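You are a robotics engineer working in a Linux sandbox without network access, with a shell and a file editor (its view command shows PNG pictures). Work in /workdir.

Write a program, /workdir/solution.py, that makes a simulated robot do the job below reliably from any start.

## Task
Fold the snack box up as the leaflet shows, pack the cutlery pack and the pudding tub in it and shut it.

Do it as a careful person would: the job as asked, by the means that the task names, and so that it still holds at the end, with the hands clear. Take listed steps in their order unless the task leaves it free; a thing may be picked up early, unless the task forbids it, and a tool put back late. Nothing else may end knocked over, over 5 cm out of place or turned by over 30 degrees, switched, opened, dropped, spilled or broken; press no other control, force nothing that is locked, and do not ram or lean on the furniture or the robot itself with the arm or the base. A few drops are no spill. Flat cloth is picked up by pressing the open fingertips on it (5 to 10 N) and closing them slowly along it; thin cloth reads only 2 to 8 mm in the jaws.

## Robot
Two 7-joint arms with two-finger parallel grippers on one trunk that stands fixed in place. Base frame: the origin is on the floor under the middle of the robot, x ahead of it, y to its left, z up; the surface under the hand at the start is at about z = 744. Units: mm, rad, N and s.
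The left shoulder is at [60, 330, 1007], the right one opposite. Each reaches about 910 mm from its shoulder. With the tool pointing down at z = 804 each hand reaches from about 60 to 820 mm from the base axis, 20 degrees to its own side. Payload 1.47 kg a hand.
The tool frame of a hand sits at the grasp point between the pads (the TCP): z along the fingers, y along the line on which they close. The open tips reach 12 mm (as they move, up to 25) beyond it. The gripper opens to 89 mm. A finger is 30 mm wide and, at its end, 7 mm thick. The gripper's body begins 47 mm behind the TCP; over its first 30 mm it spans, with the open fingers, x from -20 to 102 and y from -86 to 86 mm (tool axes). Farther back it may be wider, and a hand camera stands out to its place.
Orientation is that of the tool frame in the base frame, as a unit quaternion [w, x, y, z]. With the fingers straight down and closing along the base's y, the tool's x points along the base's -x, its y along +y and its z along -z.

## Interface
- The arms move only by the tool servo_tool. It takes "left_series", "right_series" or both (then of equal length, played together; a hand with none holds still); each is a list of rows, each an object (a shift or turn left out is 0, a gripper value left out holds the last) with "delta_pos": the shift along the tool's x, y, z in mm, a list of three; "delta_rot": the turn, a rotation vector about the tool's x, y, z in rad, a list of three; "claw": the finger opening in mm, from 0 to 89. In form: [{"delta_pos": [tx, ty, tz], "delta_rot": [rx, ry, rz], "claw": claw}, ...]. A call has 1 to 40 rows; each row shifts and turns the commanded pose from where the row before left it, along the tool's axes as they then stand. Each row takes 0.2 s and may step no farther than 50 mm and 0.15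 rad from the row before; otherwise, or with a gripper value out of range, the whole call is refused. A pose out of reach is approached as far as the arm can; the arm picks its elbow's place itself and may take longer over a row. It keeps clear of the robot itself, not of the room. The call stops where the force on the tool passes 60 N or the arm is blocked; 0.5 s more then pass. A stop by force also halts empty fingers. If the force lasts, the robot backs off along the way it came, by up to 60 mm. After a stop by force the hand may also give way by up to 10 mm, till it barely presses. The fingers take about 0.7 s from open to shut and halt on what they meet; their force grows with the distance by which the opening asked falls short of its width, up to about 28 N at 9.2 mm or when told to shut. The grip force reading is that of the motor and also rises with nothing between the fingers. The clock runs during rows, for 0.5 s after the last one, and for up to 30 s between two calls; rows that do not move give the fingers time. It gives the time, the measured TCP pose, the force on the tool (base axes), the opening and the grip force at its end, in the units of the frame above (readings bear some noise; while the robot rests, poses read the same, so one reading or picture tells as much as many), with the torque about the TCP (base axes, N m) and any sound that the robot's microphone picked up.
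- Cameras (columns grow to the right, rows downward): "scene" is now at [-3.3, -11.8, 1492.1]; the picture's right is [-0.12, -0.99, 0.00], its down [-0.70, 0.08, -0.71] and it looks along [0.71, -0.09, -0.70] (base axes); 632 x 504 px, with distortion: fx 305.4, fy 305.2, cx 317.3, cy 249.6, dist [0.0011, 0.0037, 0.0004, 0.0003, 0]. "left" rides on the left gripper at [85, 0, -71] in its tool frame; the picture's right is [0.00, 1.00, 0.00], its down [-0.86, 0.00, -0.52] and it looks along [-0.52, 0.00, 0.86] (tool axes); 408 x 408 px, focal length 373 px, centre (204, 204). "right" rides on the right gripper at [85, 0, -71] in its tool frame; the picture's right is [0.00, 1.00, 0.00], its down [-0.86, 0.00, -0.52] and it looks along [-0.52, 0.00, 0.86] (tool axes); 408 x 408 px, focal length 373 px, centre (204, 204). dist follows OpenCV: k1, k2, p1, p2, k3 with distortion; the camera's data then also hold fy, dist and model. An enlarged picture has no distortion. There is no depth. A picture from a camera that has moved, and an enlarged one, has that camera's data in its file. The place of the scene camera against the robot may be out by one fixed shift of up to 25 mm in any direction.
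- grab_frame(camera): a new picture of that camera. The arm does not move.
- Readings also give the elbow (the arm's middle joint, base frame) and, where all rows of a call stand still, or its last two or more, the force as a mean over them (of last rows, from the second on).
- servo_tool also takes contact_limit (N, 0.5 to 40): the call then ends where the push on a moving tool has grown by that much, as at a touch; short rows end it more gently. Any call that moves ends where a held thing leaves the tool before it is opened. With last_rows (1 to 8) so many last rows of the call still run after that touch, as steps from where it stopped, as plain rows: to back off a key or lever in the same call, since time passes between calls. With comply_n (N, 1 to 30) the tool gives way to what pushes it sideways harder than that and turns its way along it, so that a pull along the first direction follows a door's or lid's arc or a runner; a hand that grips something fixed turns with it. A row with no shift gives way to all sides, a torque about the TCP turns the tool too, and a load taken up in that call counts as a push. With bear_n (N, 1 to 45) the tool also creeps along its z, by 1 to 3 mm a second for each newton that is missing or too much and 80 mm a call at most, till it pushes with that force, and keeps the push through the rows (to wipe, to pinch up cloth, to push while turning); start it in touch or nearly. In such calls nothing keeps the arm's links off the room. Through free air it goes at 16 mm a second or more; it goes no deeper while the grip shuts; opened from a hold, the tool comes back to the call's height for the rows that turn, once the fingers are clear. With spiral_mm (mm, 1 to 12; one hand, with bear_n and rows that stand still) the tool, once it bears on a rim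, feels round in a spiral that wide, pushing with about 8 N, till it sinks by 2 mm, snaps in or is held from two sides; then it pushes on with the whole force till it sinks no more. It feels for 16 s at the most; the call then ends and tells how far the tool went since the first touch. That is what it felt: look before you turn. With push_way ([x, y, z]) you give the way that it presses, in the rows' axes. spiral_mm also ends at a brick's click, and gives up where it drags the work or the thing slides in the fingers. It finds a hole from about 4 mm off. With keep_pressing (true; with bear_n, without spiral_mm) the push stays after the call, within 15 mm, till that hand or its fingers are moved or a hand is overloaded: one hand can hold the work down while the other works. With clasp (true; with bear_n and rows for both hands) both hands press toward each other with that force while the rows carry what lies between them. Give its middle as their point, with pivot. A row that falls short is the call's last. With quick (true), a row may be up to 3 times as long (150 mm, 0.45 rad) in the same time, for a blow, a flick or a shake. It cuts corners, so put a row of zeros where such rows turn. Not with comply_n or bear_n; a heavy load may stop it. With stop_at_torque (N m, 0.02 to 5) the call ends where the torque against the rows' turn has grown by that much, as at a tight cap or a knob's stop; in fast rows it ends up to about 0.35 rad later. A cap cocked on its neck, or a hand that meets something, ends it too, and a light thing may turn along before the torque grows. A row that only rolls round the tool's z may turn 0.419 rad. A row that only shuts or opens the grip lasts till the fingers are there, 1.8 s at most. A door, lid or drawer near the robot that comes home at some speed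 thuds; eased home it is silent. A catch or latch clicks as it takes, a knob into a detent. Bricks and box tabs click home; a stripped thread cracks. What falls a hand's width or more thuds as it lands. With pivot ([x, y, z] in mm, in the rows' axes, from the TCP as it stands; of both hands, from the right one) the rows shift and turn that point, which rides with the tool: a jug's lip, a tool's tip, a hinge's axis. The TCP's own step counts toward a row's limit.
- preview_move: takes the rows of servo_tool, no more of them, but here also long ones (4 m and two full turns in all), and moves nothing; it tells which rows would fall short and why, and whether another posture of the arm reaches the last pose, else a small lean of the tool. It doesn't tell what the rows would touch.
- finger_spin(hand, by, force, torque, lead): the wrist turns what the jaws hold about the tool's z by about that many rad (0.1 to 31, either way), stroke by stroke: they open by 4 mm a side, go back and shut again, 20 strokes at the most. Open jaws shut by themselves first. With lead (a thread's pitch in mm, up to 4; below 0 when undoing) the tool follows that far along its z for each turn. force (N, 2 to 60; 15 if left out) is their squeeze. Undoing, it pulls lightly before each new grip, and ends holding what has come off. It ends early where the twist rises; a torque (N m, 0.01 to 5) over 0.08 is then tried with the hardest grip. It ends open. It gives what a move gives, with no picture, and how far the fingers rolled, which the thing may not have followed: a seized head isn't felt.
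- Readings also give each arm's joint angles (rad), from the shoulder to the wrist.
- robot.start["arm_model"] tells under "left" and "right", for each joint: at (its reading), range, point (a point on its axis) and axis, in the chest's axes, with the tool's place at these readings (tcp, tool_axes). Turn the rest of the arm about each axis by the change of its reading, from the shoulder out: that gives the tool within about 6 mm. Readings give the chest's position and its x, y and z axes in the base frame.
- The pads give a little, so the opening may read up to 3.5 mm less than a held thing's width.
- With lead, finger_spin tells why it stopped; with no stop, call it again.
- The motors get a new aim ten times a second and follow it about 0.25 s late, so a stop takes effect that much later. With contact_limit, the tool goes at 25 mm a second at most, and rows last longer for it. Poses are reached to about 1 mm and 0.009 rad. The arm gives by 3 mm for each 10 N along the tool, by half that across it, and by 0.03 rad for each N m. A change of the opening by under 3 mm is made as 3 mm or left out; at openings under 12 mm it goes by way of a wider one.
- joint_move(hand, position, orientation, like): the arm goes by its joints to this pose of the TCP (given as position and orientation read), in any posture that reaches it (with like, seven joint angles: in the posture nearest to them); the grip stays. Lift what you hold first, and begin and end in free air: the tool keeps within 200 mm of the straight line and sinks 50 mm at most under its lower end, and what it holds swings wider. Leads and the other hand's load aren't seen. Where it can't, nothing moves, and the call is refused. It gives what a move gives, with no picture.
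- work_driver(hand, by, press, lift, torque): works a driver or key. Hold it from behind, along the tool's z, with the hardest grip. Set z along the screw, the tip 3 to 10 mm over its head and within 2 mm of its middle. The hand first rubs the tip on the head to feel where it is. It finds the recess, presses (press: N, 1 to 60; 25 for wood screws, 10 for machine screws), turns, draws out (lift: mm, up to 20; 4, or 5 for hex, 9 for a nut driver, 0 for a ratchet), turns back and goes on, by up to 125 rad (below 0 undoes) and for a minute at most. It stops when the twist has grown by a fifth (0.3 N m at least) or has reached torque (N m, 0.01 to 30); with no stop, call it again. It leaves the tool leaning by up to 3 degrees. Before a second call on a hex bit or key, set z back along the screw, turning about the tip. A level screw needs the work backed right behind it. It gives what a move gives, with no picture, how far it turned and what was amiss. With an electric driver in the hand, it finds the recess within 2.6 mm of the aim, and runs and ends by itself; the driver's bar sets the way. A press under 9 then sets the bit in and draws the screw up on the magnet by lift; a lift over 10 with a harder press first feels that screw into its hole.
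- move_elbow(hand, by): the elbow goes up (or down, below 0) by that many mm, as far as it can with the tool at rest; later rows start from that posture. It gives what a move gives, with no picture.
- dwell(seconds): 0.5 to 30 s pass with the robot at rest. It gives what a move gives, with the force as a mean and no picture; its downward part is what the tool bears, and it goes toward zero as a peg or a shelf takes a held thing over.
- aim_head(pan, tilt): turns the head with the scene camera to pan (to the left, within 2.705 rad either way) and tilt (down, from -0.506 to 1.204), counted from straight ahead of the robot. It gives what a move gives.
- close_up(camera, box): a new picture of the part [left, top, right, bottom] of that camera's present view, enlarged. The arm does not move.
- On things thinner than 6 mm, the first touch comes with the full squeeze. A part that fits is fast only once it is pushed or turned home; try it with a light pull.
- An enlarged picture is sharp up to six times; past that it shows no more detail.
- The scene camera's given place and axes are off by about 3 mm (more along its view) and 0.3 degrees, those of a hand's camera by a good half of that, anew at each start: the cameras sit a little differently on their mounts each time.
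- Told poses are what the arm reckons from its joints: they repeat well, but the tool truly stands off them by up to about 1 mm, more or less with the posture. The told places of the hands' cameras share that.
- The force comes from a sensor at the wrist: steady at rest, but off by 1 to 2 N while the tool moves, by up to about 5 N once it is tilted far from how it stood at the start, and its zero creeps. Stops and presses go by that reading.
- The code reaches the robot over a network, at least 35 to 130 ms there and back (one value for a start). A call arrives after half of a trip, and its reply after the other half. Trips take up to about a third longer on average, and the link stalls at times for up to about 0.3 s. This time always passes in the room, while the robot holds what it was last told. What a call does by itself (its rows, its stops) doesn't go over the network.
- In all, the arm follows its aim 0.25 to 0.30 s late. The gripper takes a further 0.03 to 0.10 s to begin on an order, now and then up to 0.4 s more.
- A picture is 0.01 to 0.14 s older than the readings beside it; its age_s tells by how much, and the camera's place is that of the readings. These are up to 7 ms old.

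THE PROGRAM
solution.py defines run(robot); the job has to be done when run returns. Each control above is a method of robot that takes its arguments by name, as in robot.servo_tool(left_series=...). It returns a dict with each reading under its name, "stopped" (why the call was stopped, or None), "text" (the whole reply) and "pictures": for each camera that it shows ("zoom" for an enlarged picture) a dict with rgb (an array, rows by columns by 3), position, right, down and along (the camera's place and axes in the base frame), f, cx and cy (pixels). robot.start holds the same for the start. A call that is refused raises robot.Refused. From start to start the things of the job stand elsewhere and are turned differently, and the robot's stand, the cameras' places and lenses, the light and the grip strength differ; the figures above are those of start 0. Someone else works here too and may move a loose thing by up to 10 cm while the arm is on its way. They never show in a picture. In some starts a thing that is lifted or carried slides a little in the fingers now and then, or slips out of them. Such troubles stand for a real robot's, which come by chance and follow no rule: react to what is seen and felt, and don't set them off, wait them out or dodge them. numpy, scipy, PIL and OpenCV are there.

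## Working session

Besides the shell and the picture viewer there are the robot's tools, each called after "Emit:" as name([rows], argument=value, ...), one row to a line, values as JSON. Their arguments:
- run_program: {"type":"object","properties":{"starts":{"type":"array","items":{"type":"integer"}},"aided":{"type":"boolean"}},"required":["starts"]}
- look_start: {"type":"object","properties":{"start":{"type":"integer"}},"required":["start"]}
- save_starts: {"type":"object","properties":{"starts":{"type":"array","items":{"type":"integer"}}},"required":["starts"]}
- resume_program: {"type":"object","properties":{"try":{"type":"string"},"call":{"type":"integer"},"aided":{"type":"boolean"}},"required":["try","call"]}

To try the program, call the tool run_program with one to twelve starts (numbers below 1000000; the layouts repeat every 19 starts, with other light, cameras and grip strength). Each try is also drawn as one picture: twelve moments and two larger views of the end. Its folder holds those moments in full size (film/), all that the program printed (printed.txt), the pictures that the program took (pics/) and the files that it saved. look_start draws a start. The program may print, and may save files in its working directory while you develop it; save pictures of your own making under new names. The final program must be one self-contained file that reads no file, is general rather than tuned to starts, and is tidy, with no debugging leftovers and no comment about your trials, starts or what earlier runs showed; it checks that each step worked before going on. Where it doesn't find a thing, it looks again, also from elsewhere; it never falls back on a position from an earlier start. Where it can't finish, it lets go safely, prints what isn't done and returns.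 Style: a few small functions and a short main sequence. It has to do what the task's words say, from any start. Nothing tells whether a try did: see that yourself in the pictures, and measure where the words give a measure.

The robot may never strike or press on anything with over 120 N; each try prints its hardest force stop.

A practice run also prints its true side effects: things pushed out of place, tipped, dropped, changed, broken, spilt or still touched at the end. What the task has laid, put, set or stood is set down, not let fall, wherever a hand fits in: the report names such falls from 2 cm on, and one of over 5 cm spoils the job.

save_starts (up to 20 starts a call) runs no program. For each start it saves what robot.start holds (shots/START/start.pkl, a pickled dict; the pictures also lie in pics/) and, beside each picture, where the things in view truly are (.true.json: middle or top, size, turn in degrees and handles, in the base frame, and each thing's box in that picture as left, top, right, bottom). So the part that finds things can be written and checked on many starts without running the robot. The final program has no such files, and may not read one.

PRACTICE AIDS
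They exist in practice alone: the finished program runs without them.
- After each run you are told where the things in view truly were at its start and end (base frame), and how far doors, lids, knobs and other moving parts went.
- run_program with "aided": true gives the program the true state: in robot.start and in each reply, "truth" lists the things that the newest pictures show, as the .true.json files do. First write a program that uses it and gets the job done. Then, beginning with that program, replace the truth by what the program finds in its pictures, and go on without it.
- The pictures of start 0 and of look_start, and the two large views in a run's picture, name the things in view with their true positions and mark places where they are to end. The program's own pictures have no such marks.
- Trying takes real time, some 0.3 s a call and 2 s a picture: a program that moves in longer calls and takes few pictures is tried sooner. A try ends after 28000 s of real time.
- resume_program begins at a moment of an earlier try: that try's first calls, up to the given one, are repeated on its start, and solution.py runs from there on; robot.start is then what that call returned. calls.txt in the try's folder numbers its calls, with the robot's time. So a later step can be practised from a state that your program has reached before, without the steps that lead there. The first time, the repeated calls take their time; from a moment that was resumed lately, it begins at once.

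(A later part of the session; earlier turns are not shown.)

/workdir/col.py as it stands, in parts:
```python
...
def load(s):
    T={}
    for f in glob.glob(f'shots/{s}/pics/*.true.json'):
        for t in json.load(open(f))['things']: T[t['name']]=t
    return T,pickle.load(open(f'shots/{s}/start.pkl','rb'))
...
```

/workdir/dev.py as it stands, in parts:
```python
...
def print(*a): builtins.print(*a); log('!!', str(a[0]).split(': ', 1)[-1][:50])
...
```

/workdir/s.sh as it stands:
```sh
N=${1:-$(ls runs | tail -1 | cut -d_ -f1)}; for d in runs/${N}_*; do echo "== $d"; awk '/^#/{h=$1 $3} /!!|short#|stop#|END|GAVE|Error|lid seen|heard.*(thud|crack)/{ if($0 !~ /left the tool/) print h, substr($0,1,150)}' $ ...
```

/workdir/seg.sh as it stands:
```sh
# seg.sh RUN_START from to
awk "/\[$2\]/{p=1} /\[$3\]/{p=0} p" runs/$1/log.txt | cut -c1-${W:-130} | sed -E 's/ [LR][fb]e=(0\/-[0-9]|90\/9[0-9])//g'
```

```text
truly, parts that move: snack box right front ear turns from 90 (shut) to 0 (open) degrees: -0 at the start, -13.2 to 157.8 on the way, 89.7 at the end; snack box left front ear turns from 90 (shut) to 0 (open) degrees: -0 at the start, -13.2 to 162.6 on the way, 89.5 at the end; snack box left inner wall turns from 90 (shut) to 0 (open) degrees: 0 at the start, -0.1 to 105.8 on the way, 91 at the end; snack box front wall turns from 90 (shut) to 0 (open) degrees: 0 at the start, 0 to 144.4 on the way, 89.4 at the end; snack box left wall top turns from 90 (shut) to 0 (open) degrees: 0 at the start, -0.4 to 103.2 on the way, 88.3 at the end; snack box right outer wall turns from 90 (shut) to 0 (open) degrees: -0 at the start, -0 to 90.6 on the way, 89.6 at the end; snack box left outer wall turns from 90 (shut) to 0 (open) degrees: -0 at the start, -2.6 to 90.6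 on the way, 89.6 at the end; snack box right wall top turns from 90 (shut) to 0 (open) degrees: -0 at the start, -0 to 103 on the way, 88.3 at the end
Trying to pack the pudding tub: the pudding tub is not in the jaws.

start 80: the program ran to its end; ended at 1027 s after 477 calls; force stops 0; side effects: none; picture: runs/125_start80/film.png
truly, at the start (base frame, mm): snack box middle [521.0, -176.0, 735.0], turned -95.0 degrees; cutlery pack middle [557.0, 112.0, 750.0], turned -25.0 degrees; snack box inside top [525.0, -177.0, 736.0], turned -95.0 degrees; pudding tub middle [692.0, 136.0, 760.0], turned -113.0 degrees; snack box right front ear middle [421.0, -292.0, 735.0], turned to -0.0 degrees (shut 90.0, open 0.0); white kitchen board middle [605.0, 135.0, 738.0], turned -113.0 degrees; snack box front wall middle [432.0, -168.0, 735.0], turned to 0.0 degrees (shut 90.0, open 0.0); snack box right outer wall middle [508.0, -308.0, 735.0], turned to -0.0 degrees (shut 90.0, open 0.0); snack box right wall top middle [505.0, -341.0, 735.0], turned to 0.0 degrees (shut 90.0, open 0.0); snack box right inner wall middle [502.0, -373.0, 735.0], turned to 0.0 degrees (shut 90.0, open 0.0); snack box left inner wall middle [539.0, 21.0, 735.0], turned to 0.0 degrees (shut 90.0, open 0.0); snack box right back ear middle [596.0, -308.0, 735.0], turned to 0.0 degrees (shut 90.0, open 0.0); snack box left wall top middle [536.0, -12.0, 735.0], turned to 0.0 degrees (shut 90.0, open 0.0); snack box back wall middle [610.0, -185.0, 735.0], turned to -0.0 degrees (shut 90.0, open 0.0); snack box left front ear middle [445.0, -44.0, 735.0], turned to -0.0 degrees (shut 90.0, open 0.0); snack box left outer wall middle [533.0, -45.0, 735.0], turned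 to -0.0 degrees (shut 90.0, open 0.0)
truly, at the end (base frame, mm): pudding tub middle [489.0, -206.0, 754.0], turned -106.0 degrees; white kitchen board middle [605.0, 135.0, 738.0], turned -113.0 degrees; snack box left wall top middle [512.0, -108.0, 797.0], turned to 88.6 degrees (shut 90.0, open 0.0); snack box right wall top middle [481.0, -303.0, 797.0], turned to 88.4 degrees (shut 90.0, open 0.0); snack box left outer wall middle [513.0, -106.0, 766.0], turned to 89.6 degrees (shut 90.0, open 0.0); snack box right outer wall middle [480.0, -306.0, 766.0], turned to 89.6 degrees (shut 90.0, open 0.0); snack box left inner wall middle [512.0, -111.0, 767.0], turned to 90.7 degrees (shut 90.0, open 0.0); snack box right inner wall middle [481.0, -301.0, 767.0], turned to 90.9 degrees (shut 90.0, open 0.0); snack box right lid wing middle [481.0, -295.0, 772.0], turned to 94.2 degrees (shut 90.0, open 0.0); snack box left lid wing middle [510.0, -117.0, 772.0], turned to 95.6 degrees (shut 90.0, open 0.0); snack box lid middle [497.0, -206.0, 795.0], turned to 91.0 degrees (shut 90.0, open 0.0); snack box front wall middle [438.0, -196.0, 766.0], turned to 89.4 degrees (shut 90.0, open 0.0); snack box tuck flap middle [440.0, -197.0, 765.0], turned to 88.6 degrees (shut 90.0, open 0.0); snack box back wall middle [554.0, -215.0, 766.0], turned to 91.0 degrees (shut 90.0, open 0.0)
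truly, parts that move: snack box right front ear turns from 90 (shut) to 0 (open) degrees: -0 at the start, -14.3 to 156.9 on the way, 89.8 at the end; snack box front wall turns from 90 (shut) to 0 (open) degrees: 0 at the start, 0 to 145 on the way, 89.4 at the end; snack box right outer wall turns from 90 (shut) to 0 (open) degrees: -0 at the start, -0 to 90.5 on the way, 89.6 at the end; snack box right wall top turns from 90 (shut) to 0 (open) degrees: 0 at the start, 0 to 103.5 on the way, 88.4 at the end; snack box right inner wall turns from 90 (shut) to 0 (open) degrees: 0 at the start, 0 to 105.7 on the way, 90.9 at the end; snack box left inner wall turns from 90 (shut) to 0 (open) degrees: 0 at the start, -0.3 to 106.4 on the way, 90.7 at the end; snack box right back ear turns from 90 (shut) to 0 (open) degrees: 0 at the start, -1.3 to 155.8 on the way, 89.8 at the end; snack box left wall top turns from 90 (shut) to 0 (open) degrees: 0 at the start, -0.4 to 103.1 on the way, 88.6 at the end

start 81: the program ran to its end; ended at 1081 s after 521 calls; force stops 0; side effects: snack board was pushed out of place; picture: runs/125_start81/film.png
truly, at the start (base frame, mm): snack box middle [550.0, -377.0, 751.0], turned -106.0 degrees; cutlery pack middle [693.0, 66.0, 766.0], turned -81.0 degrees; snack box inside top [554.0, -379.0, 752.0], turned -106.0 degrees; pudding tub middle [788.0, -32.0, 776.0], turned -169.0 degrees; snack box front wall middle [464.0, -353.0, 751.0], turned to 0.0 degrees (shut 90.0, open 0.0); snack box right front ear middle [432.0, -473.0, 751.0], turned to -0.0 degrees (shut 90.0, open 0.0); snack box right outer wall middle [514.0, -504.0, 751.0], turned to -0.0 degrees (shut 90.0, open 0.0); snack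 box right wall top middle [505.0, -537.0, 751.0], turned to -0.0 degrees (shut 90.0, open 0.0); snack box right inner wall middle [496.0, -568.0, 751.0], turned to 0.0 degrees (shut 90.0, open 0.0); snack box back wall middle [636.0, -402.0, 751.0], turned to -0.0 degrees (shut 90.0, open 0.0); snack box right back ear middle [601.0, -521.0, 751.0], turned to 0.0 degrees (shut 90.0, open 0.0); snack box left front ear middle [500.0, -234.0, 751.0], turned to -0.0 degrees (shut 90.0, open 0.0); snack box left outer wall middle [586.0, -251.0, 751.0], turned to -0.0 degrees (shut 90.0, open 0.0); snack box left wall top middle [595.0, -218.0, 751.0], turned to 0.0 degrees (shut 90.0, open 0.0); snack box left back ear middle [669.0, -282.0, 751.0], turned to 0.0 degrees (shut 90.0, open 0.0); snack box lid middle [721.0, -426.0, 751.0], turned to 0.0 degrees (shut 90.0, open 0.0)
truly, at the end (base frame, mm): snack box middle [576.0, -193.0, 751.0], turned -94.0 degrees; cutlery pack middle [617.0, -196.0, 760.0], turned -94.0 degrees; snack box inside top [580.0, -194.0, 752.0], turned -94.0 degrees; pudding tub middle [566.0, -197.0, 770.0], turned -180.0 degrees; snack box left lid wing middle [638.0, -82.0, 870.0], turned to 0.5 degrees (shut 90.0, open 0.0); snack box right lid wing middle [600.0, -290.0, 865.0], turned to 85.1 degrees (shut 90.0, open 0.0); snack box right wall top middle [568.0, -292.0, 814.0], turned to 74.2 degrees (shut 90.0, open 0.0); snack box left wall top middle [583.0, -94.0, 814.0], turned to 74.1 degrees (shut 90.0, open 0.0); snack box right outer wall middle [568.0, -294.0, 782.0], turned to 89.2 degrees (shut 90.0, open 0.0); snack box left outer wall middle [583.0, -92.0, 782.0], turned to 89.2 degrees (shut 90.0, open 0.0); snack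 box right inner wall middle [569.0, -283.0, 785.0], turned to 93.9 degrees (shut 90.0, open 0.0); snack box left inner wall middle [582.0, -103.0, 784.0], turned to 94.3 degrees (shut 90.0, open 0.0); snack box left back ear middle [619.0, -98.0, 783.0], turned to 89.4 degrees (shut 90.0, open 0.0); white kitchen board middle [756.0, 91.0, 754.0], turned -171.0 degrees; snack box tuck flap middle [591.0, -194.0, 932.0], turned to 62.9 degrees (shut 90.0, open 0.0); snack box lid middle [630.0, -197.0, 869.0], turned to 18.9 degrees (shut 90.0, open 0.0)
truly, parts that move: snack box front wall turns from 90 (shut) to 0 (open) degrees: 0 at the start, -0.1 to 146.1 on the way, 88.7 at the end; snack box right front ear turns from 90 (shut) to 0 (open) degrees: -0 at the start, -18.8 to 159 on the way, 89.5 at the end; snack box right outer wall turns from 90 (shut) to 0 (open) degrees: -0 at the start, -0 to 90.5 on the way, 89.2 at the end; snack box right wall top turns from 90 (shut) to 0 (open) degrees: -0 at the start, -0 to 102.5 on the way, 74.2 at the end; snack box right inner wall turns from 90 (shut) to 0 (open) degrees: 0 at the start, 0 to 111.6 on the way, 93.9 at the end; snack box back wall turns from 90 (shut) to 0 (open) degrees: -0 at the start, -0 to 92.4 on the way, 83 at the end; snack box right back ear turns from 90 (shut) to 0 (open) degrees: 0 at the start, -1.3 to 150 on the way, 89.4 at the end; snack box left front ear turns from 90 (shut) to 0 (open) degrees: -0 at the start, -18.8 to 160.1 on the way, 89.5 at the end
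Trying to fold the left wing: stopped in row 17 (left hand): the arm was blocked; the commanded pose is now the measured one.
Trying to fold the left wing: stopped in row 18 (left hand): the arm was blocked (forearm on something outside); the commanded pose is now the measured one.
Trying to fold the left wing: the front wall is not in the jaws.
Trying to fold the left wing: stopped in row 17 (left hand): the arm was blocked (forearm on something outside); the commanded pose is now the measured one.
Trying to fold the left wing: stopped in row 17 (left hand): the arm was blocked (forearm on something outside); the commanded pose is now the measured one.

start 83: the program ran to its end; ended at 1020 s after 479 calls; force stops 0; side effects: none; picture: runs/125_start83/film.png
truly, at the start (base frame, mm): snack box middle [558.0, -281.0, 737.0], turned -85.0 degrees; cutlery pack middle [785.0, -23.0, 753.0], turned 150.0 degrees; snack box inside top [562.0, -280.0, 738.0], turned -85.0 degrees; pudding tub middle [649.0, -36.0, 763.0], turned 62.0 degrees; snack box right front ear middle [481.0, -413.0, 737.0], turned to 0.0 degrees (shut 90.0, open 0.0); snack box front wall middle [469.0, -289.0, 737.0], turned to -0.0 degrees (shut 90.0, open 0.0); snack box right outer wall middle [569.0, -412.0, 737.0], turned to 0.0 degrees (shut 90.0, open 0.0); snack box right wall top middle [572.0, -445.0, 737.0], turned to -0.0 degrees (shut 90.0, open 0.0); snack box right inner wall middle [575.0, -478.0, 737.0], turned to -0.0 degrees (shut 90.0, open 0.0); snack box left inner wall middle [540.0, -83.0, 737.0], turned to -0.0 degrees (shut 90.0, open 0.0); snack box right back ear middle [656.0, -397.0, 737.0], turned to -0.0 degrees (shut 90.0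, open 0.0); snack box back wall middle [647.0, -273.0, 737.0], turned to 0.0 degrees (shut 90.0, open 0.0); snack box left wall top middle [543.0, -116.0, 737.0], turned to -0.0 degrees (shut 90.0, open 0.0); snack box left front ear middle [459.0, -165.0, 737.0], turned to -0.0 degrees (shut 90.0, open 0.0); snack box left outer wall middle [546.0, -149.0, 737.0], turned to -0.0 degrees (shut 90.0, open 0.0); white kitchen board middle [735.0, -42.0, 741.0], turned 62.0 degrees
truly, at the end (base frame, mm): snack box middle [478.0, -305.0, 737.0], turned -99.0 degrees; cutlery pack middle [513.0, -313.0, 746.0], turned 84.0 degrees; pudding tub middle [469.0, -308.0, 756.0], turned 69.0 degrees; snack box left wall top middle [493.0, -208.0, 799.0], turned to 88.4 degrees (shut 90.0, open 0.0); snack box right wall top middle [463.0, -403.0, 799.0], turned to 88.3 degrees (shut 90.0, open 0.0); snack box left outer wall middle [493.0, -206.0, 768.0], turned to 89.6 degrees (shut 90.0, open 0.0); snack box right outer wall middle [463.0, -405.0, 768.0], turned to 89.6 degrees (shut 90.0, open 0.0); snack box right lid wing middle [464.0, -396.0, 773.0], turned to 92.2 degrees (shut 90.0, open 0.0); snack box right inner wall middle [464.0, -400.0, 769.0], turned to 91.1 degrees (shut 90.0, open 0.0); snack box left lid wing middle [491.0, -216.0, 774.0], turned to 96.1 degrees (shut 90.0, open 0.0); white kitchen board middle [689.0, -51.0, 740.0], turned 44.0 degrees; snack box lid middle [478.0, -306.0, 797.0], turned to 91.1 degrees (shut 90.0, open 0.0); snack box front wall middle [420.0, -297.0, 768.0], turned to 89.4 degrees (shut 90.0, open 0.0); snack box tuck flap middle [422.0, -297.0, 767.0], turned to 88.5 degrees (shut 90.0, open 0.0); snack box back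 wall middle [535.0, -314.0, 768.0], turned to 90.9 degrees (shut 90.0, open 0.0)
truly, parts that move: snack box right front ear turns from 90 (shut) to 0 (open) degrees: 0 at the start, -17.7 to 156.7 on the way, 89.5 at the end; snack box front wall turns from 90 (shut) to 0 (open) degrees: -0 at the start, -0 to 145.7 on the way, 89.4 at the end; snack box right outer wall turns from 90 (shut) to 0 (open) degrees: 0 at the start, 0 to 90.4 on the way, 89.6 at the end; snack box right wall top turns from 90 (shut) to 0 (open) degrees: -0 at the start, -0 to 103.9 on the way, 88.3 at the end; snack box right inner wall turns from 90 (shut) to 0 (open) degrees: -0 at the start, -0 to 107 on the way, 91.1 at the end; snack box left inner wall turns from 90 (shut) to 0 (open) degrees: -0 at the start, -0.4 to 107.3 on the way, 90.9 at the end; snack box right back ear turns from 90 (shut) to 0 (open) degrees: -0 at the start, -1.3 to 151.7 on the way, 89.5 at the end; snack box back wall turns from 90 (shut) to 0 (open) degrees: 0 at the start, 0 to 93.4 on the way, 90.9 at the end

start 84: the program ran to its end; ended at 1056 s after 496 calls; force stops 0; side effects: none; picture: runs/125_start84/film.png
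truly, at the start (base frame, mm): snack box middle [562.0, -78.0, 740.0], turned -115.0 degrees; cutlery pack middle [658.0, 341.0, 755.0], turned -62.0 degrees; snack box inside top [565.0, -79.0, 741.0], turned -115.0 degrees; pudding tub middle [780.0, 278.0, 765.0], turned -150.0 degrees; snack box right front ear middle [430.0, -154.0, 740.0], turned to -0.0 degrees (shut 90.0, open 0.0); snack box right outer wall middle [507.0, -198.0, 740.0], turned to -0.0 degrees (shut 90.0, open 0.0); snack box right wall top middle [493.0, -228.0, 740.0], turned to -0.0 degrees (shut 90.0, open 0.0); snack box left front ear middle [533.0, 72.0, 740.0], turned to -0.0 degrees (shut 90.0, open 0.0); snack box front wall middle [481.0, -41.0, 740.0], turned to 0.0 degrees (shut 90.0, open 0.0); snack box right inner wall middle [480.0, -258.0, 740.0], turned to -0.0 degrees (shut 90.0, open 0.0); white kitchen board middle [710.0, 330.0, 743.0], turned -150.0 degrees; snack box right back ear middle [590.0, -227.0, 740.0], turned to 0.0 degrees (shut 90.0, open 0.0); snack box left inner wall middle [644.0, 103.0, 740.0], turned to 0.0 degrees (shut 90.0, open 0.0); snack box left wall top middle [630.0, 73.0, 740.0], turned to 0.0 degrees (shut 90.0, open 0.0); snack box back wall middle [643.0, -115.0, 740.0], turned to -0.0 degrees (shut 90.0, open 0.0); snack box left outer wall middle [617.0, 43.0, 740.0], turned to -0.0 degrees (shut 90.0, open 0.0)
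truly, at the end (base frame, mm): snack box middle [581.0, -158.0, 740.0], turned -93.0 degrees; cutlery pack middle [618.0, -158.0, 749.0], turned -90.0 degrees; pudding tub middle [576.0, -159.0, 759.0], turned -149.0 degrees; snack box right wall top middle [576.0, -256.0, 802.0], turned to 89.0 degrees (shut 90.0, open 0.0); snack box left wall top middle [586.0, -59.0, 802.0], turned to 88.4 degrees (shut 90.0, open 0.0); snack box right outer wall middle [575.0, -259.0, 771.0], turned to 89.6 degrees (shut 90.0, open 0.0); snack box left outer wall middle [587.0, -57.0, 771.0], turned to 89.6 degrees (shut 90.0, open 0.0); snack box right inner wall middle [576.0, -253.0, 772.0], turned to 90.4 degrees (shut 90.0, open 0.0); snack box left inner wall middle [586.0, -62.0, 772.0], turned to 90.9 degrees (shut 90.0, open 0.0); snack box right lid wing middle [575.0, -248.0, 777.0], turned to 95.1 degrees (shut 90.0, open 0.0); snack box left lid wing middle [585.0, -67.0, 777.0], turned to 94.9 degrees (shut 90.0, open 0.0); white kitchen board middle [710.0, 330.0, 743.0], turned -150.0 degrees; snack box lid middle [581.0, -158.0, 800.0], turned to 91.0 degrees (shut 90.0, open 0.0); snack box front wall middle [522.0, -154.0, 771.0], turned to 89.4 degrees (shut 90.0, open 0.0); snack box tuck flap middle [524.0, -155.0, 770.0], turned to 88.6 degrees (shut 90.0, open 0.0); snack box back wall middle [639.0, -161.0, 771.0], turned to 91.0 degrees (shut 90.0, open 0.0)
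truly, parts that move: snack box right front ear turns from 90 (shut) to 0 (open) degrees: -0 at the start, -7.3 to 159.7 on the way, 89.6 at the end; snack box right outer wall turns from 90 (shut) to 0 (open) degrees: -0 at the start, -0 to 90.6 on the way, 89.6 at the end; snack box right wall top turns from 90 (shut) to 0 (open) degrees: -0 at the start, -0 to 103.3 on the way, 89 at the end; snack box left front ear turns from 90 (shut) to 0 (open) degrees: -0 at the start, -7.3 to 155.4 on the way, 89.5 at the end; snack box front wall turns from 90 (shut) to 0 (open) degrees: 0 at the start, 0 to 141.5 on the way, 89.4 at the end; snack box right inner wall turns from 90 (shut) to 0 (open) degrees: -0 at the start, -0 to 107.2 on the way, 90.4 at the end; snack box right back ear turns from 90 (shut) to 0 (open) degrees: 0 at the start, -1.3 to 155.3 on the way, 89.5 at the end; snack box left inner wall turns from 90 (shut) to 0 (open) degrees: 0 at the start, -0.2 to 106 on the way, 90.9 at the end

start 85: the program ran to its end; ended at 1061 s after 516 calls; force stops 0; side effects: none; picture: runs/125_start85/film.png
truly, at the start (base frame, mm): snack box middle [439.0, -170.0, 742.0], turned -31.0 degrees; cutlery pack middle [537.0, 278.0, 758.0], turned 154.0 degrees; snack box inside top [441.0, -166.0, 743.0], turned -31.0 degrees; pudding tub middle [401.0, 256.0, 767.0], turned 66.0 degrees; snack box back wall middle [485.0, -93.0, 742.0], turned to -0.0 degrees (shut 90.0, open 0.0); snack box left back ear middle [377.0, -31.0, 742.0], turned to 0.0 degrees (shut 90.0, open 0.0); snack box left outer wall middle [326.0, -102.0, 742.0], turned to -0.0 degrees (shut 90.0, open 0.0); snack box front wall middle [393.0, -247.0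, 742.0], turned to 0.0 degrees (shut 90.0, open 0.0); white kitchen board middle [489.0, 255.0, 745.0], turned 66.0 degrees; snack box lid middle [530.0, -17.0, 742.0], turned to 0.0 degrees (shut 90.0, open 0.0); snack box right back ear middle [591.0, -158.0, 742.0], turned to 0.0 degrees (shut 90.0, open 0.0); snack box right outer wall middle [553.0, -237.0, 742.0], turned to -0.0 degrees (shut 90.0, open 0.0); snack box left wall top middle [297.0, -85.0, 742.0], turned to -0.0 degrees (shut 90.0, open 0.0); snack box left front ear middle [287.0, -182.0, 742.0], turned to -0.0 degrees (shut 90.0, open 0.0); snack box left lid wing middle [431.0, 44.0, 742.0], turned to 0.0 degrees (shut 90.0, open 0.0); snack box right wall top middle [581.0, -254.0, 742.0], turned to -0.0 degrees (shut 90.0, open 0.0)
truly, at the end (base frame, mm): snack box middle [510.0, -174.0, 742.0], turned -99.0 degrees; cutlery pack middle [546.0, -178.0, 752.0], turned 82.0 degrees; pudding tub middle [503.0, -172.0, 761.0], turned -51.0 degrees; white kitchen board middle [489.0, 255.0, 745.0], turned 66.0 degrees; snack box right wall top middle [494.0, -271.0, 804.0], turned to 88.4 degrees (shut 90.0, open 0.0); snack box left wall top middle [525.0, -76.0, 804.0], turned to 88.5 degrees (shut 90.0, open 0.0); snack box right outer wall middle [494.0, -274.0, 773.0], turned to 89.6 degrees (shut 90.0, open 0.0); snack box left outer wall middle [525.0, -74.0, 773.0], turned to 89.6 degrees (shut 90.0, open 0.0); snack box right inner wall middle [495.0, -269.0, 774.0], turned to 90.9 degrees (shut 90.0, open 0.0); snack box right lid wing middle [495.0, -263.0, 779.0], turned to 95.4 degrees (shut 90.0, open 0.0); snack box left inner wall middle [525.0, -79.0, 774.0], turned to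 90.8 degrees (shut 90.0, open 0.0); snack box left lid wing middle [523.0, -85.0, 779.0], turned to 95.1 degrees (shut 90.0, open 0.0); snack box lid middle [510.0, -174.0, 802.0], turned to 91.0 degrees (shut 90.0, open 0.0); snack box front wall middle [451.0, -165.0, 773.0], turned to 89.4 degrees (shut 90.0, open 0.0); snack box tuck flap middle [453.0, -165.0, 772.0], turned to 88.5 degrees (shut 90.0, open 0.0); snack box back wall middle [567.0, -183.0, 773.0], turned to 91.0 degrees (shut 90.0, open 0.0)
truly, parts that move: snack box back wall turns from 90 (shut) to 0 (open) degrees: -0 at the start, -0 to 91.8 on the way, 91 at the end; snack box left back ear turns from 90 (shut) to 0 (open) degrees: 0 at the start, -13.6 to 158.7 on the way, 89.5 at the end; snack box left outer wall turns from 90 (shut) to 0 (open) degrees: -0 at the start, -1.4 to 90.5 on the way, 89.6 at the end; snack box front wall turns from 90 (shut) to 0 (open) degrees: 0 at the start, 0 to 146.9 on the way, 89.4 at the end; snack box lid turns from 90 (shut) to 0 (open) degrees: 0 at the start, -3.2 to 91.1 on the way, 91 at the end; snack box right back ear turns from 90 (shut) to 0 (open) degrees: 0 at the start, -1.3 to 157.4 on the way, 89.5 at the end; snack box right outer wall turns from 90 (shut) to 0 (open) degrees: -0 at the start, -0 to 90.6 on the way, 89.6 at the end; snack box left wall top turns from 90 (shut) to 0 (open) degrees: -0 at the start, -0.4 to 103.6 on the way, 88.5 at the end

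start 87: the program ran to its end; ended at 1014 s after 464 calls; force stops 0; side effects: none; picture: runs/125_start87/film.png
truly, at the start (base frame, mm): snack box middle [315.0, -558.0, 750.0], turned -83.0 degrees; cutlery pack middle [599.0, -169.0, 765.0], turned 78.0 degrees; snack box inside top [319.0, -557.0, 751.0], turned -83.0 degrees; pudding tub middle [544.0, -43.0, 775.0], turned -10.0 degrees; snack box back wall middle [403.0, -546.0, 750.0], turned to -0.0 degrees (shut 90.0, open 0.0); snack box left back ear middle [386.0, -423.0, 750.0], turned to 0.0 degrees (shut 90.0, open 0.0); snack box left outer wall middle [298.0, -427.0, 750.0], turned to -0.0 degrees (shut 90.0, open 0.0); snack box left wall top middle [294.0, -394.0, 750.0], turned to 0.0 degrees (shut 90.0, open 0.0); snack box lid middle [491.0, -535.0, 750.0], turned to 0.0 degrees (shut 90.0, open 0.0); snack box left lid wing middle [478.0, -420.0, 750.0], turned to 0.0 degrees (shut 90.0, open 0.0); snack box left inner wall middle [289.0, -361.0, 750.0], turned to 0.0 degrees (shut 90.0, open 0.0); snack box right back ear middle [417.0, -670.0, 750.0], turned to 0.0 degrees (shut 90.0, open 0.0); snack box right outer wall middle [331.0, -689.0, 750.0], turned to -0.0 degrees (shut 90.0, open 0.0); snack box right lid wing middle [507.0, -650.0, 750.0], turned to 0.0 degrees (shut 90.0, open 0.0); snack box tuck flap middle [576.0, -525.0, 750.0], turned to -0.0 degrees (shut 90.0, open 0.0); white kitchen board middle [565.0, -128.0, 753.0], turned -10.0 degrees
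truly, at the end (base frame, mm): snack box middle [396.0, -341.0, 750.0], turned -96.0 degrees; cutlery pack middle [432.0, -344.0, 759.0], turned 86.0 degrees; pudding tub middle [390.0, -338.0, 769.0], turned 22.0 degrees; snack box right wall top middle [386.0, -439.0, 812.0], turned to 88.3 degrees (shut 90.0, open 0.0); snack box left wall top middle [406.0, -243.0, 812.0], turned to 88.7 degrees (shut 90.0, open 0.0); snack box right outer wall middle [385.0, -441.0, 781.0], turned to 89.6 degrees (shut 90.0, open 0.0); snack box right inner wall middle [386.0, -436.0, 781.0], turned to 91.0 degrees (shut 90.0, open 0.0); snack box right lid wing middle [386.0, -430.0, 786.0], turned to 96.4 degrees (shut 90.0, open 0.0); snack box left outer wall middle [407.0, -240.0, 781.0], turned to 89.6 degrees (shut 90.0, open 0.0); snack box left lid wing middle [405.0, -251.0, 786.0], turned to 95.0 degrees (shut 90.0, open 0.0); white kitchen board middle [565.0, -128.0, 753.0], turned -10.0 degrees; leaflet middle [706.0, -647.0, 881.0], turned -104.0 degrees; snack box lid middle [396.0, -341.0, 810.0], turned to 90.9 degrees (shut 90.0, open 0.0); snack box back wall middle [454.0, -347.0, 781.0], turned to 91.1 degrees (shut 90.0, open 0.0); snack box front wall middle [337.0, -335.0, 780.0], turned to 89.3 degrees (shut 90.0, open 0.0); snack box tuck flap middle [339.0, -335.0, 780.0], turned to 88.6 degrees (shut 90.0, open 0.0)
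truly, parts that move: snack box back wall turns from 90 (shut) to 0 (open) degrees: -0 at the start, -0 to 92.3 on the way, 91.1 at the end; snack box left back ear turns from 90 (shut) to 0 (open) degrees: 0 at the start, -13.6 to 150.9 on the way, 89.5 at the end; snack box left outer wall turns from 90 (shut) to 0 (open) degrees: -0 at the start, -1.2 to 90.4 on the way, 89.6 at the end; snack box left wall top turns from 90 (shut) to 0 (open) degrees: 0 at the start, -0.3 to 103.8 on the way, 88.7 at the end; snack box lid turns from 90 (shut) to 0 (open) degrees: 0 at the start, -2.9 to 91 on the way, 90.9 at the end; snack box left lid wing turns from 90 (shut) to 0 (open) degrees: 0 at the start, 0 to 159.4 on the way, 95 at the end; snack box left inner wall turns from 90 (shut) to 0 (open) degrees: 0 at the start, -0.3 to 105.9 on the way, 90.6 at the end; snack box right back ear turns from 90 (shut) to 0 (open) degrees: 0 at the start, -1.3 to 152.7 on the way, 89.5 at the end

start 88: the program ran to its end; ended at 1264 s after 596 calls; force stops 0; side effects: snack board was pushed out of place; picture: runs/125_start88/film.png
truly, at the start (base frame, mm): snack box middle [617.0, -158.0, 746.0], turned -179.0 degrees; cutlery pack middle [749.0, 197.0, 762.0], turned -130.0 degrees; snack box inside top [617.0, -162.0, 747.0], turned -179.0 degrees; pudding tub middle [736.0, 60.0, 771.0], turned 142.0 degrees; snack box right back ear middle [493.0, -248.0, 746.0], turned to 0.0 degrees (shut 90.0, open 0.0); snack box right lid wing middle [503.0, -339.0, 746.0], turned to 0.0 degrees (shut 90.0, open 0.0); snack box right wall top middle [451.0, -160.0, 746.0], turned to -0.0 degrees (shut 90.0, open 0.0); snack box right outer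 wall middle [485.0, -160.0, 746.0], turned to -0.0 degrees (shut 90.0, open 0.0); snack box right inner wall middle [419.0, -161.0, 746.0], turned to -0.0 degrees (shut 90.0, open 0.0); snack box back wall middle [618.0, -248.0, 746.0], turned to -0.0 degrees (shut 90.0, open 0.0); snack box lid middle [619.0, -336.0, 746.0], turned to 0.0 degrees (shut 90.0, open 0.0); snack box right front ear middle [491.0, -72.0, 746.0], turned to -0.0 degrees (shut 90.0, open 0.0); snack box tuck flap middle [620.0, -421.0, 746.0], turned to -0.0 degrees (shut 90.0, open 0.0); snack box front wall middle [616.0, -69.0, 746.0], turned to 0.0 degrees (shut 90.0, open 0.0); snack box left lid wing middle [735.0, -336.0, 746.0], turned to 0.0 degrees (shut 90.0, open 0.0); snack box left back ear middle [742.0, -245.0, 746.0], turned to 0.0 degrees (shut 90.0, open 0.0)
truly, at the end (base frame, mm): snack box middle [543.0, -173.0, 746.0], turned -99.0 degrees; cutlery pack middle [579.0, -176.0, 756.0], turned 83.0 degrees; pudding tub middle [536.0, -171.0, 765.0], turned 145.0 degrees; snack box right wall top middle [527.0, -271.0, 808.0], turned to 88.5 degrees (shut 90.0, open 0.0); snack box left wall top middle [558.0, -76.0, 808.0], turned to 88.9 degrees (shut 90.0, open 0.0); snack box right outer wall middle [527.0, -273.0, 778.0], turned to 89.6 degrees (shut 90.0, open 0.0); snack box right inner wall middle [528.0, -268.0, 778.0], turned to 90.8 degrees (shut 90.0, open 0.0); snack box left outer wall middle [558.0, -74.0, 778.0], turned to 89.6 degrees (shut 90.0, open 0.0); snack box right lid wing middle [528.0, -262.0, 783.0], turned to 95.7 degrees (shut 90.0, open 0.0); snack box left inner wall middle [558.0, -79.0, 778.0], turned to 90.4 degrees (shut 90.0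, open 0.0); snack box left lid wing middle [556.0, -84.0, 783.0], turned to 94.5 degrees (shut 90.0, open 0.0); white kitchen board middle [766.0, 202.0, 749.0], turned 137.0 degrees; snack box lid middle [543.0, -173.0, 806.0], turned to 91.0 degrees (shut 90.0, open 0.0); snack box front wall middle [484.0, -164.0, 777.0], turned to 89.4 degrees (shut 90.0, open 0.0); snack box tuck flap middle [486.0, -165.0, 776.0], turned to 88.6 degrees (shut 90.0, open 0.0); snack box back wall middle [600.0, -182.0, 777.0], turned to 91.0 degrees (shut 90.0, open 0.0)
truly, parts that move: snack box right back ear turns from 90 (shut) to 0 (open) degrees: 0 at the start, -1.3 to 152 on the way, 89.5 at the end; snack box right lid wing turns from 90 (shut) to 0 (open) degrees: 0 at the start, 0 to 160.5 on the way, 95.7 at the end; snack box right wall top turns from 90 (shut) to 0 (open) degrees: -0 at the start, -0 to 103.2 on the way, 88.5 at the end; snack box right outer wall turns from 90 (shut) to 0 (open) degrees: -0 at the start, -0 to 90.6 on the way, 89.6 at the end; snack box right inner wall turns from 90 (shut) to 0 (open) degrees: -0 at the start, -0 to 97.5 on the way, 90.8 at the end; snack box back wall turns from 90 (shut) to 0 (open) degrees: -0 at the start, -0 to 93.6 on the way, 91 at the end; snack box lid turns from 90 (shut) to 0 (open) degrees: 0 at the start, -2.2 to 91 on the way, 91 at the end; snack box right front ear turns from 90 (shut) to 0 (open) degrees: -0 at the start, -7.4 to 159.7 on the way, 89.8 at the end
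Trying to raise the front wall: the blank does not follow the fingers.
```

```bash
cd /workdir; sh s.sh | cut -c1-110; for d in runs/125_*; do echo ${d#runs/125_} $(grep -E "grip |squeeze|in box \[" $d/log.txt | sed -E 's/Fz [-0-9.]+//; s/in box \[[^]]*\]//; s/grip//; s/squeeze/s/; s/\. / /g') $(sh seg.sh ${d#runs/} 6 7 | grep -oE "(back|Rw)=[0-9/]+"); done
```

```text
== runs/125_start39
#427[18]   lid seen 102.0 90.9
#427[18] END #472 t=1040
== runs/125_start78
#433[18]   lid seen 86.75 91.0
#433[18] END #480 t=1041
== runs/125_start79
#345[14] !! the pudding tub is not in the jaws.
#499[18]   lid seen 90 91.1
#499[18] END #544 t=1128
== runs/125_start80
#432[18]   lid seen 90 91.0
#432[18] END #477 t=1027
== runs/125_start81
#454[17]   stop#458 fold_wing+9 stopped in row 17 (left hand): the arm was blocked; the commanded pose is now 
#454[17] !! stopped in row 17 (left hand): the arm was blocked
#454[17]   stop#462 attempt+10 stopped in row 4 (left hand): the arm was blocked (forearm on something outside
#454[17]   stop#472 fold_wing+9 stopped in row 18 (left hand): the arm was blocked (forearm on something outsi
#454[17] !! stopped in row 18 (left hand): the arm was blocked
#454[17]   stop#476 attempt+10 stopped in row 7 (left hand): the arm was blocked (forearm on something outside
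#454[17] !! the front wall is not in the jaws.
#454[17]   stop#499 fold_wing+9 stopped in row 17 (left hand): the arm was blocked (forearm on something outsi
#454[17] !! stopped in row 17 (left hand): the arm was blocked
#454[17]   stop#503 attempt+10 stopped in row 7 (left hand): the arm was blocked (forearm on something outside
#454[17]   stop#513 fold_wing+9 stopped in row 17 (left hand): the arm was blocked (forearm on something outsi
#454[17] !! stopped in row 17 (left hand): the arm was blocked
#454[17]   stop#517 attempt+10 stopped in row 7 (left hand): the arm was blocked (forearm on something outside
#454[17] GAVE UP
== runs/125_start83
#129[6]   short#137 lift_lid+1 [191. 197.  36.] [194. 190.  63.] [-0.8  1.5  0.6  0.4  0.3  1.8 -2.1] [ 288. -
#435[18]   lid seen 90 91.1
#435[18] END #479 t=1020
== runs/125_start84
#450[18]   lid seen 90 91.0
#450[18] END #496 t=1056
== runs/125_start85
#470[18]   lid seen 90 91.0
#470[18] END #516 t=1061
== runs/125_start87
#419[18]   lid seen 90 90.9
#419[18] END #464 t=1014
== runs/125_start88
#17[3] !! the blank does not follow the fingers.
#551[18]   lid seen 87.75 91.0
#551[18] END #596 t=1264
start39 32.0>31.9 [0.9] s 1.23 at [ -1 0 -23.] [ -0 -11 9.] 0 [-1 35 9.] 2 54.2>54.5 [1.2 0.3 0.4 1.7] s 1.43 at [ -1 5 -14.] [ 1 -8 19.] 81 back=64/64 back=84
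start78 31.4>31.9 [0.4 1.8] s 1.83 at [ -2 -0 -23.] [ -1 -11 10.] 0 [-0 37 10.] 2 54.0>54.0 [0.6 0.5 0.9 0.7 1.4] s 1.10 at [ -1 5 -13.] [ 1 -6 20.] -17 back=64/63 back=86
start79 31.4>31.5 [0.5 0.2 0.3 1.9] s 1.90 at [ -1 -0 -23.] [ -0 -13 10.] 0 [-1 36 10.] 2 54.2>54.7 [1.9 0.4 0.1 1.6] s 1.63 at [ 1 5 -16.] [ 1 -6 19.] -10 back=64/63 back=84
start80 31.6>32.1 [0.4 1.5] s 1.67 at [ 3 0 -22.] [ 3 -11 10.] 0 [ 3 35 10.] 3 54.6>54.7 [0.3 0 1.1 0.2 1.4] s 1.17 at [ 1 8 -15.] [ 1 -8 20.] -6 back=64/63 back=85
start81 31.6>31.9 [0.6 0.9] s 1.20 at [ 7 1 -20.] [ 1 -11 10.] 0 [ 1 36 10.] 2 54.0>54.9 [1.2 1.2 0.2 1.6] s 1.90 at [ -0 6 -15.] [ 1 -7 20.] -58 back=63/64 back=86
start83 33.2>33.2 [1.2] s 1.17 at [ 9 0 -22.] [ 0 -9 11.] 0 [ 1 36 11.] 3 54.4>54.5 [1.2 0.9 1.5] s 1.37 at [ 0 7 -13.] [ 2 -9 21.] -12 back=63/63 back=86
start84 31.4>31.6 [1.5] s 1.23 at [ 2 0 -23.] [-1 -9 10.] 0 [-0 36 10.] 2 53.8>54.4 [1.2 0.4 0.5 0.7 1.5] s 1.70 at [ -0 7 -14.] [ 1 -5 20.] -56 back=64/62 back=85
start85 31.6>31.6 [0.1 1.1] s 0.87 at [ -1 -0 -23.] [ -1 -11 10.] 0 [-2 35 10.] 3 54.6>54.8 [0.9 0.5 0.8 1.5] s 1.57 at [ -1 5 -15.] [-1 -9 19.] 49 back=64/63 back=87
start87 32.8>33.1 [1.6] s 1.20 at [ 5 0 -24.] [ 0 -11 10.] 0 [ 1 36 10.] 2 54.6>55.0 [1.2 0.9 0.5 1.8] s 1.43 at [ 0 6 -15.] [ 1 -7 20.] -62 back=64/63 back=86
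start88 31.6>31.6 [0.6 0.5 1.3] s 1.10 at [ -1 -1 -23.] [ -1 -13 10.] 0 [-2 35 10.] 3 54.8>55.2 [0.3 0.6 0.7 0.2 1.5] s 1.00 at [ 0 5 -14.] [ 1 -8 19.] 64 back=65/63 back=84
```

```bash
cd /workdir; sh seg.sh 125_start81 3 8; echo ...; sh seg.sh 125_start81 15 18 | head -14; echo; sh seg.sh 125_start88 3 5; echo;  sh seg.sh 115_start12 3 4; echo; sh seg.sh 125_start83 3 8; python - <<'E'
import pickle
for r in ('125_start81','125_start88','125_start83'):
    L=pickle.load(open(f'runs/{r}/looks.pkl','rb')); last=None
    for l in L:
        b=l[5].get('white kitchen board')
        if b:
            k=(round(b['centre'][0]),round(b['centre'][1]),round(b['yaw']))
            if k!=last: print(r,l[0],round(l[1]['x']),round(l[1]['y']),k); last=k
E
```

```text
#17 t=35 [3] raise the front wall
  box 551 -377 -105.9 err 0.6 0.7 -0.2 z-0.1
  route to [ 538. -250. -100.] 34 [ 70. -70.] 0
  box 572 -241 -111.7 err 0.8 0.8 0.3 z-0.1
  route to [ 538. -250. -100.] 14 [ 70. -70.] 6
  box 563 -248 -104.1 err 1.8 1.0 -0.1 z-0.1
  route to [ 538. -250. -100.] 8 [70. 70.] 0
  box 537 -248 -99.7 err 0.2 0.5 0.0 z-0.1
  stop#99 fold_front_wall+15 stopped in row 4 (right hand): the held thing left the tool; the commanded pose is now the
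  box 537 -248 -100.5 err -1.5 1.5 -0.2 z-0.1 front=90/87
#104 t=187 [4] slide the blank within easy reach
  route to [ 556. -220.  -95.] 11 [-70.  70.] 0
  box 555 -220 -95.4 err -1.1 1.6 -0.0 z-0.1
  box 556 -221 -95.2 err -0.8 0.6 0.2 z-0.1
  bias {'x': 5.4, 'y': -1.8, 'yaw': -0.1, 'z': 13.5}
#129 t=233 [5] break the back crease
  box 556 -220 -95.3 err -0.8 0.9 0.1 z-0.1
  box 556 -219 -95.7 err -10.6 2.1 -0.2 z-29.1 front=84/72
#149 t=273 [6] raise the back wall
  box 555 -220 -95.7 err -1.4 0.3 -0.2 z-0.1 front=84/72 back=63/64
  stop#173 fold_back_wall+20 stopped in row 5 (left hand): the held thing left the tool; the commanded pose is now the 
  box 555 -220 -95.3 err -1.3 0.0 0.1 z-0.1 back=86
#178 t=364 [7] slide the blank in front of the robot
  route to [ 586. -205.  -95.] 10 [-70.  70.] 0
  box 586 -205 -95.0 err -0.5 0.0 0.1 z-0.1 back=85
...
#423 t=862 [15] fold the tuck flap
  box 586 -202 -94.6 err 0.5 0.1 0.5 z-0.1 flap=51
#440 t=903 [16] fold the right wing
  box 587 -202 -95.3 err 1.8 0.1 -0.2 z-0.1 flap=57 Rw=96/95
#454 t=945 [17] fold the left wing
  stop#458 fold_wing+9 stopped in row 17 (left hand): the arm was blocked; the commanded pose is now the measured [-0.2  0.8  0.7 
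!! stopped in row 17 (left hand): the arm was blocked
  stop#462 attempt+10 stopped in row 4 (left hand): the arm was blocked (forearm on something outside); the comm [-0.2  0.8  0.7  
  box 584 -202 -95.4 err 0.5 -0.2 -0.3 z-0.1 flap=50 Rw=96/95
  stop#472 fold_wing+9 stopped in row 18 (left hand): the arm was blocked (forearm on something outside); the com [-0.2  0.8  0.6 
!! stopped in row 18 (left hand): the arm was blocked
  stop#476 attempt+10 stopped in row 7 (left hand): the arm was blocked (forearm on something outside); the comm [-0.1  0.8  0.5  
  box 585 -203 -95.3 err -0.1 -0.1 0.1 z-0.1 flap=61 Rw=95/94
!! the front wall is not in the jaws.

#17 t=36 [3] raise the front wall
  box 618 -158 -179.2 err 0.1 0.5 0.2 z0.7
  route to [ 508.  -85. -105.] 74 [131. -70.] 8
  box 628 -84 -148.6 err 0.1 0.4 -0.4 z0.7
  route to [ 508.  -85. -105.] 71 [131.  70.] 56
  box 507 -106 -104.8 err 0.7 1.3 -0.1 z0.7
  route to [ 508.  -85. -105.] 7 [ 70. -70.] 33
  box 514 -78 -106.7 err 0.6 0.9 0.2 z0.7
  route to [ 508.  -85. -105.] 4 [ 70. -70.] 27
  box 512 -86 -104.7 err 0.3 0.6 -0.0 z0.7
!! the blank does not follow the fingers.
  route to [ 502.  -70. -100.] 7 [70. 70.] 25
  box 504 -67 -100.4 err 0.0 0.5 0.0 z0.7
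  stop#149 fold_front_wall+15 stopped in row 4 (right hand): the held thing left the tool; the commanded pose is now the
  box 505 -66 -102.0 err -1.2 1.2 -0.3 z0.7 front=90/84
#154 t=287 [4] slide the blank within easy reach
  route to [ 538. -175.  -95.] 31 [131. -70.] 68
  box 537 -175 -95.0 err -1.1 0.8 0.1 z0.7
  box 537 -175 -94.9 err -1.5 0.6 0.0 z0.7
  box 538 -176 -95.0 err -0.1 0.3 0.1 z0.7
  bias {'x': -0.7, 'y': -10.9, 'yaw': -0.2, 'z': 11.8}

#30 t=62 [3] raise the front wall
  box 619 -158 -179.5 err 1.2 -0.3 -0.1 z1.3
  route to [ 502. -175. -100.] 70 [131. -70.] 0
  box 534 -172 -109.9 err 0.7 -0.6 -0.1 z1.3
  route to [ 502. -175. -100.] 13 [70. 70.] 0
  box 503 -175 -99.4 err 0.9 -0.7 -0.2 z1.3
  stop#94 fold_front_wall+13 stopped in row 4 (right hand): the held thing left the tool; the commanded pose is now the
  box 506 -174 -100.7 err -0.5 -0.6 -0.0 z1.3 front=90/84

#17 t=37 [3] raise the front wall
  box 558 -282 -84.5 err 0.1 -1.4 0.5 z-1.3
  route to [ 472. -250.  -90.] 25 [70. 70.] 23
  box 450 -243 -96.6 err -1.1 -1.0 0.6 z-1.3
  stop#61 fold_front_wall+15 stopped in row 4 (right hand): the held thing left the tool; the commanded pose is now the
  box 451 -242 -96.8 err -2.2 -0.6 0.6 z-1.3 front=90
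#66 t=131 [4] slide the blank within easy reach
  route to [ 472. -355.  -95.] 30 [70. 70.] 25
  box 472 -356 -95.2 err -1.3 -0.8 0.2 z-1.3
  box 472 -356 -95.0 err -1.7 -1.6 0.4 z-1.3
  bias {'x': 1.0, 'y': 7.5, 'yaw': -0.5, 'z': 12.0}
#109 t=197 [5] break the back crease
#129 t=236 [6] raise the back wall
  short#137 lift_lid+1 [191. 197.  36.] [194. 190.  63.] [-0.8  1.5  0.6  0.4  0.3  1.8 -2.1] [ 288. -521.  995.] [-1.  0. -1.] t:
  box 471 -356 -95.4 err -2.6 -1.4 0.4 z-1.3 front=84/71 back=63/63
  stop#154 fold_back_wall+20 stopped in row 5 (left hand): the held thing left the tool; the commanded pose is now the 
  box 471 -357 -95.0 err -1.9 -1.8 0.7 z-1.3 back=86
#159 t=328 [7] slide the blank in front of the robot
  route to [ 478. -310. -100.] 14 [ 70. -70.] 0
  box 478 -310 -100.0 err -1.8 -2.0 0.6 z-1.3 back=84
125_start81 9 536 -248 (756, 91, -171)
125_start88 9 512 -86 (765, 202, 137)
125_start88 17 538 -175 (766, 202, 137)
125_start83 6 450 -243 (689, -51, 44)
```

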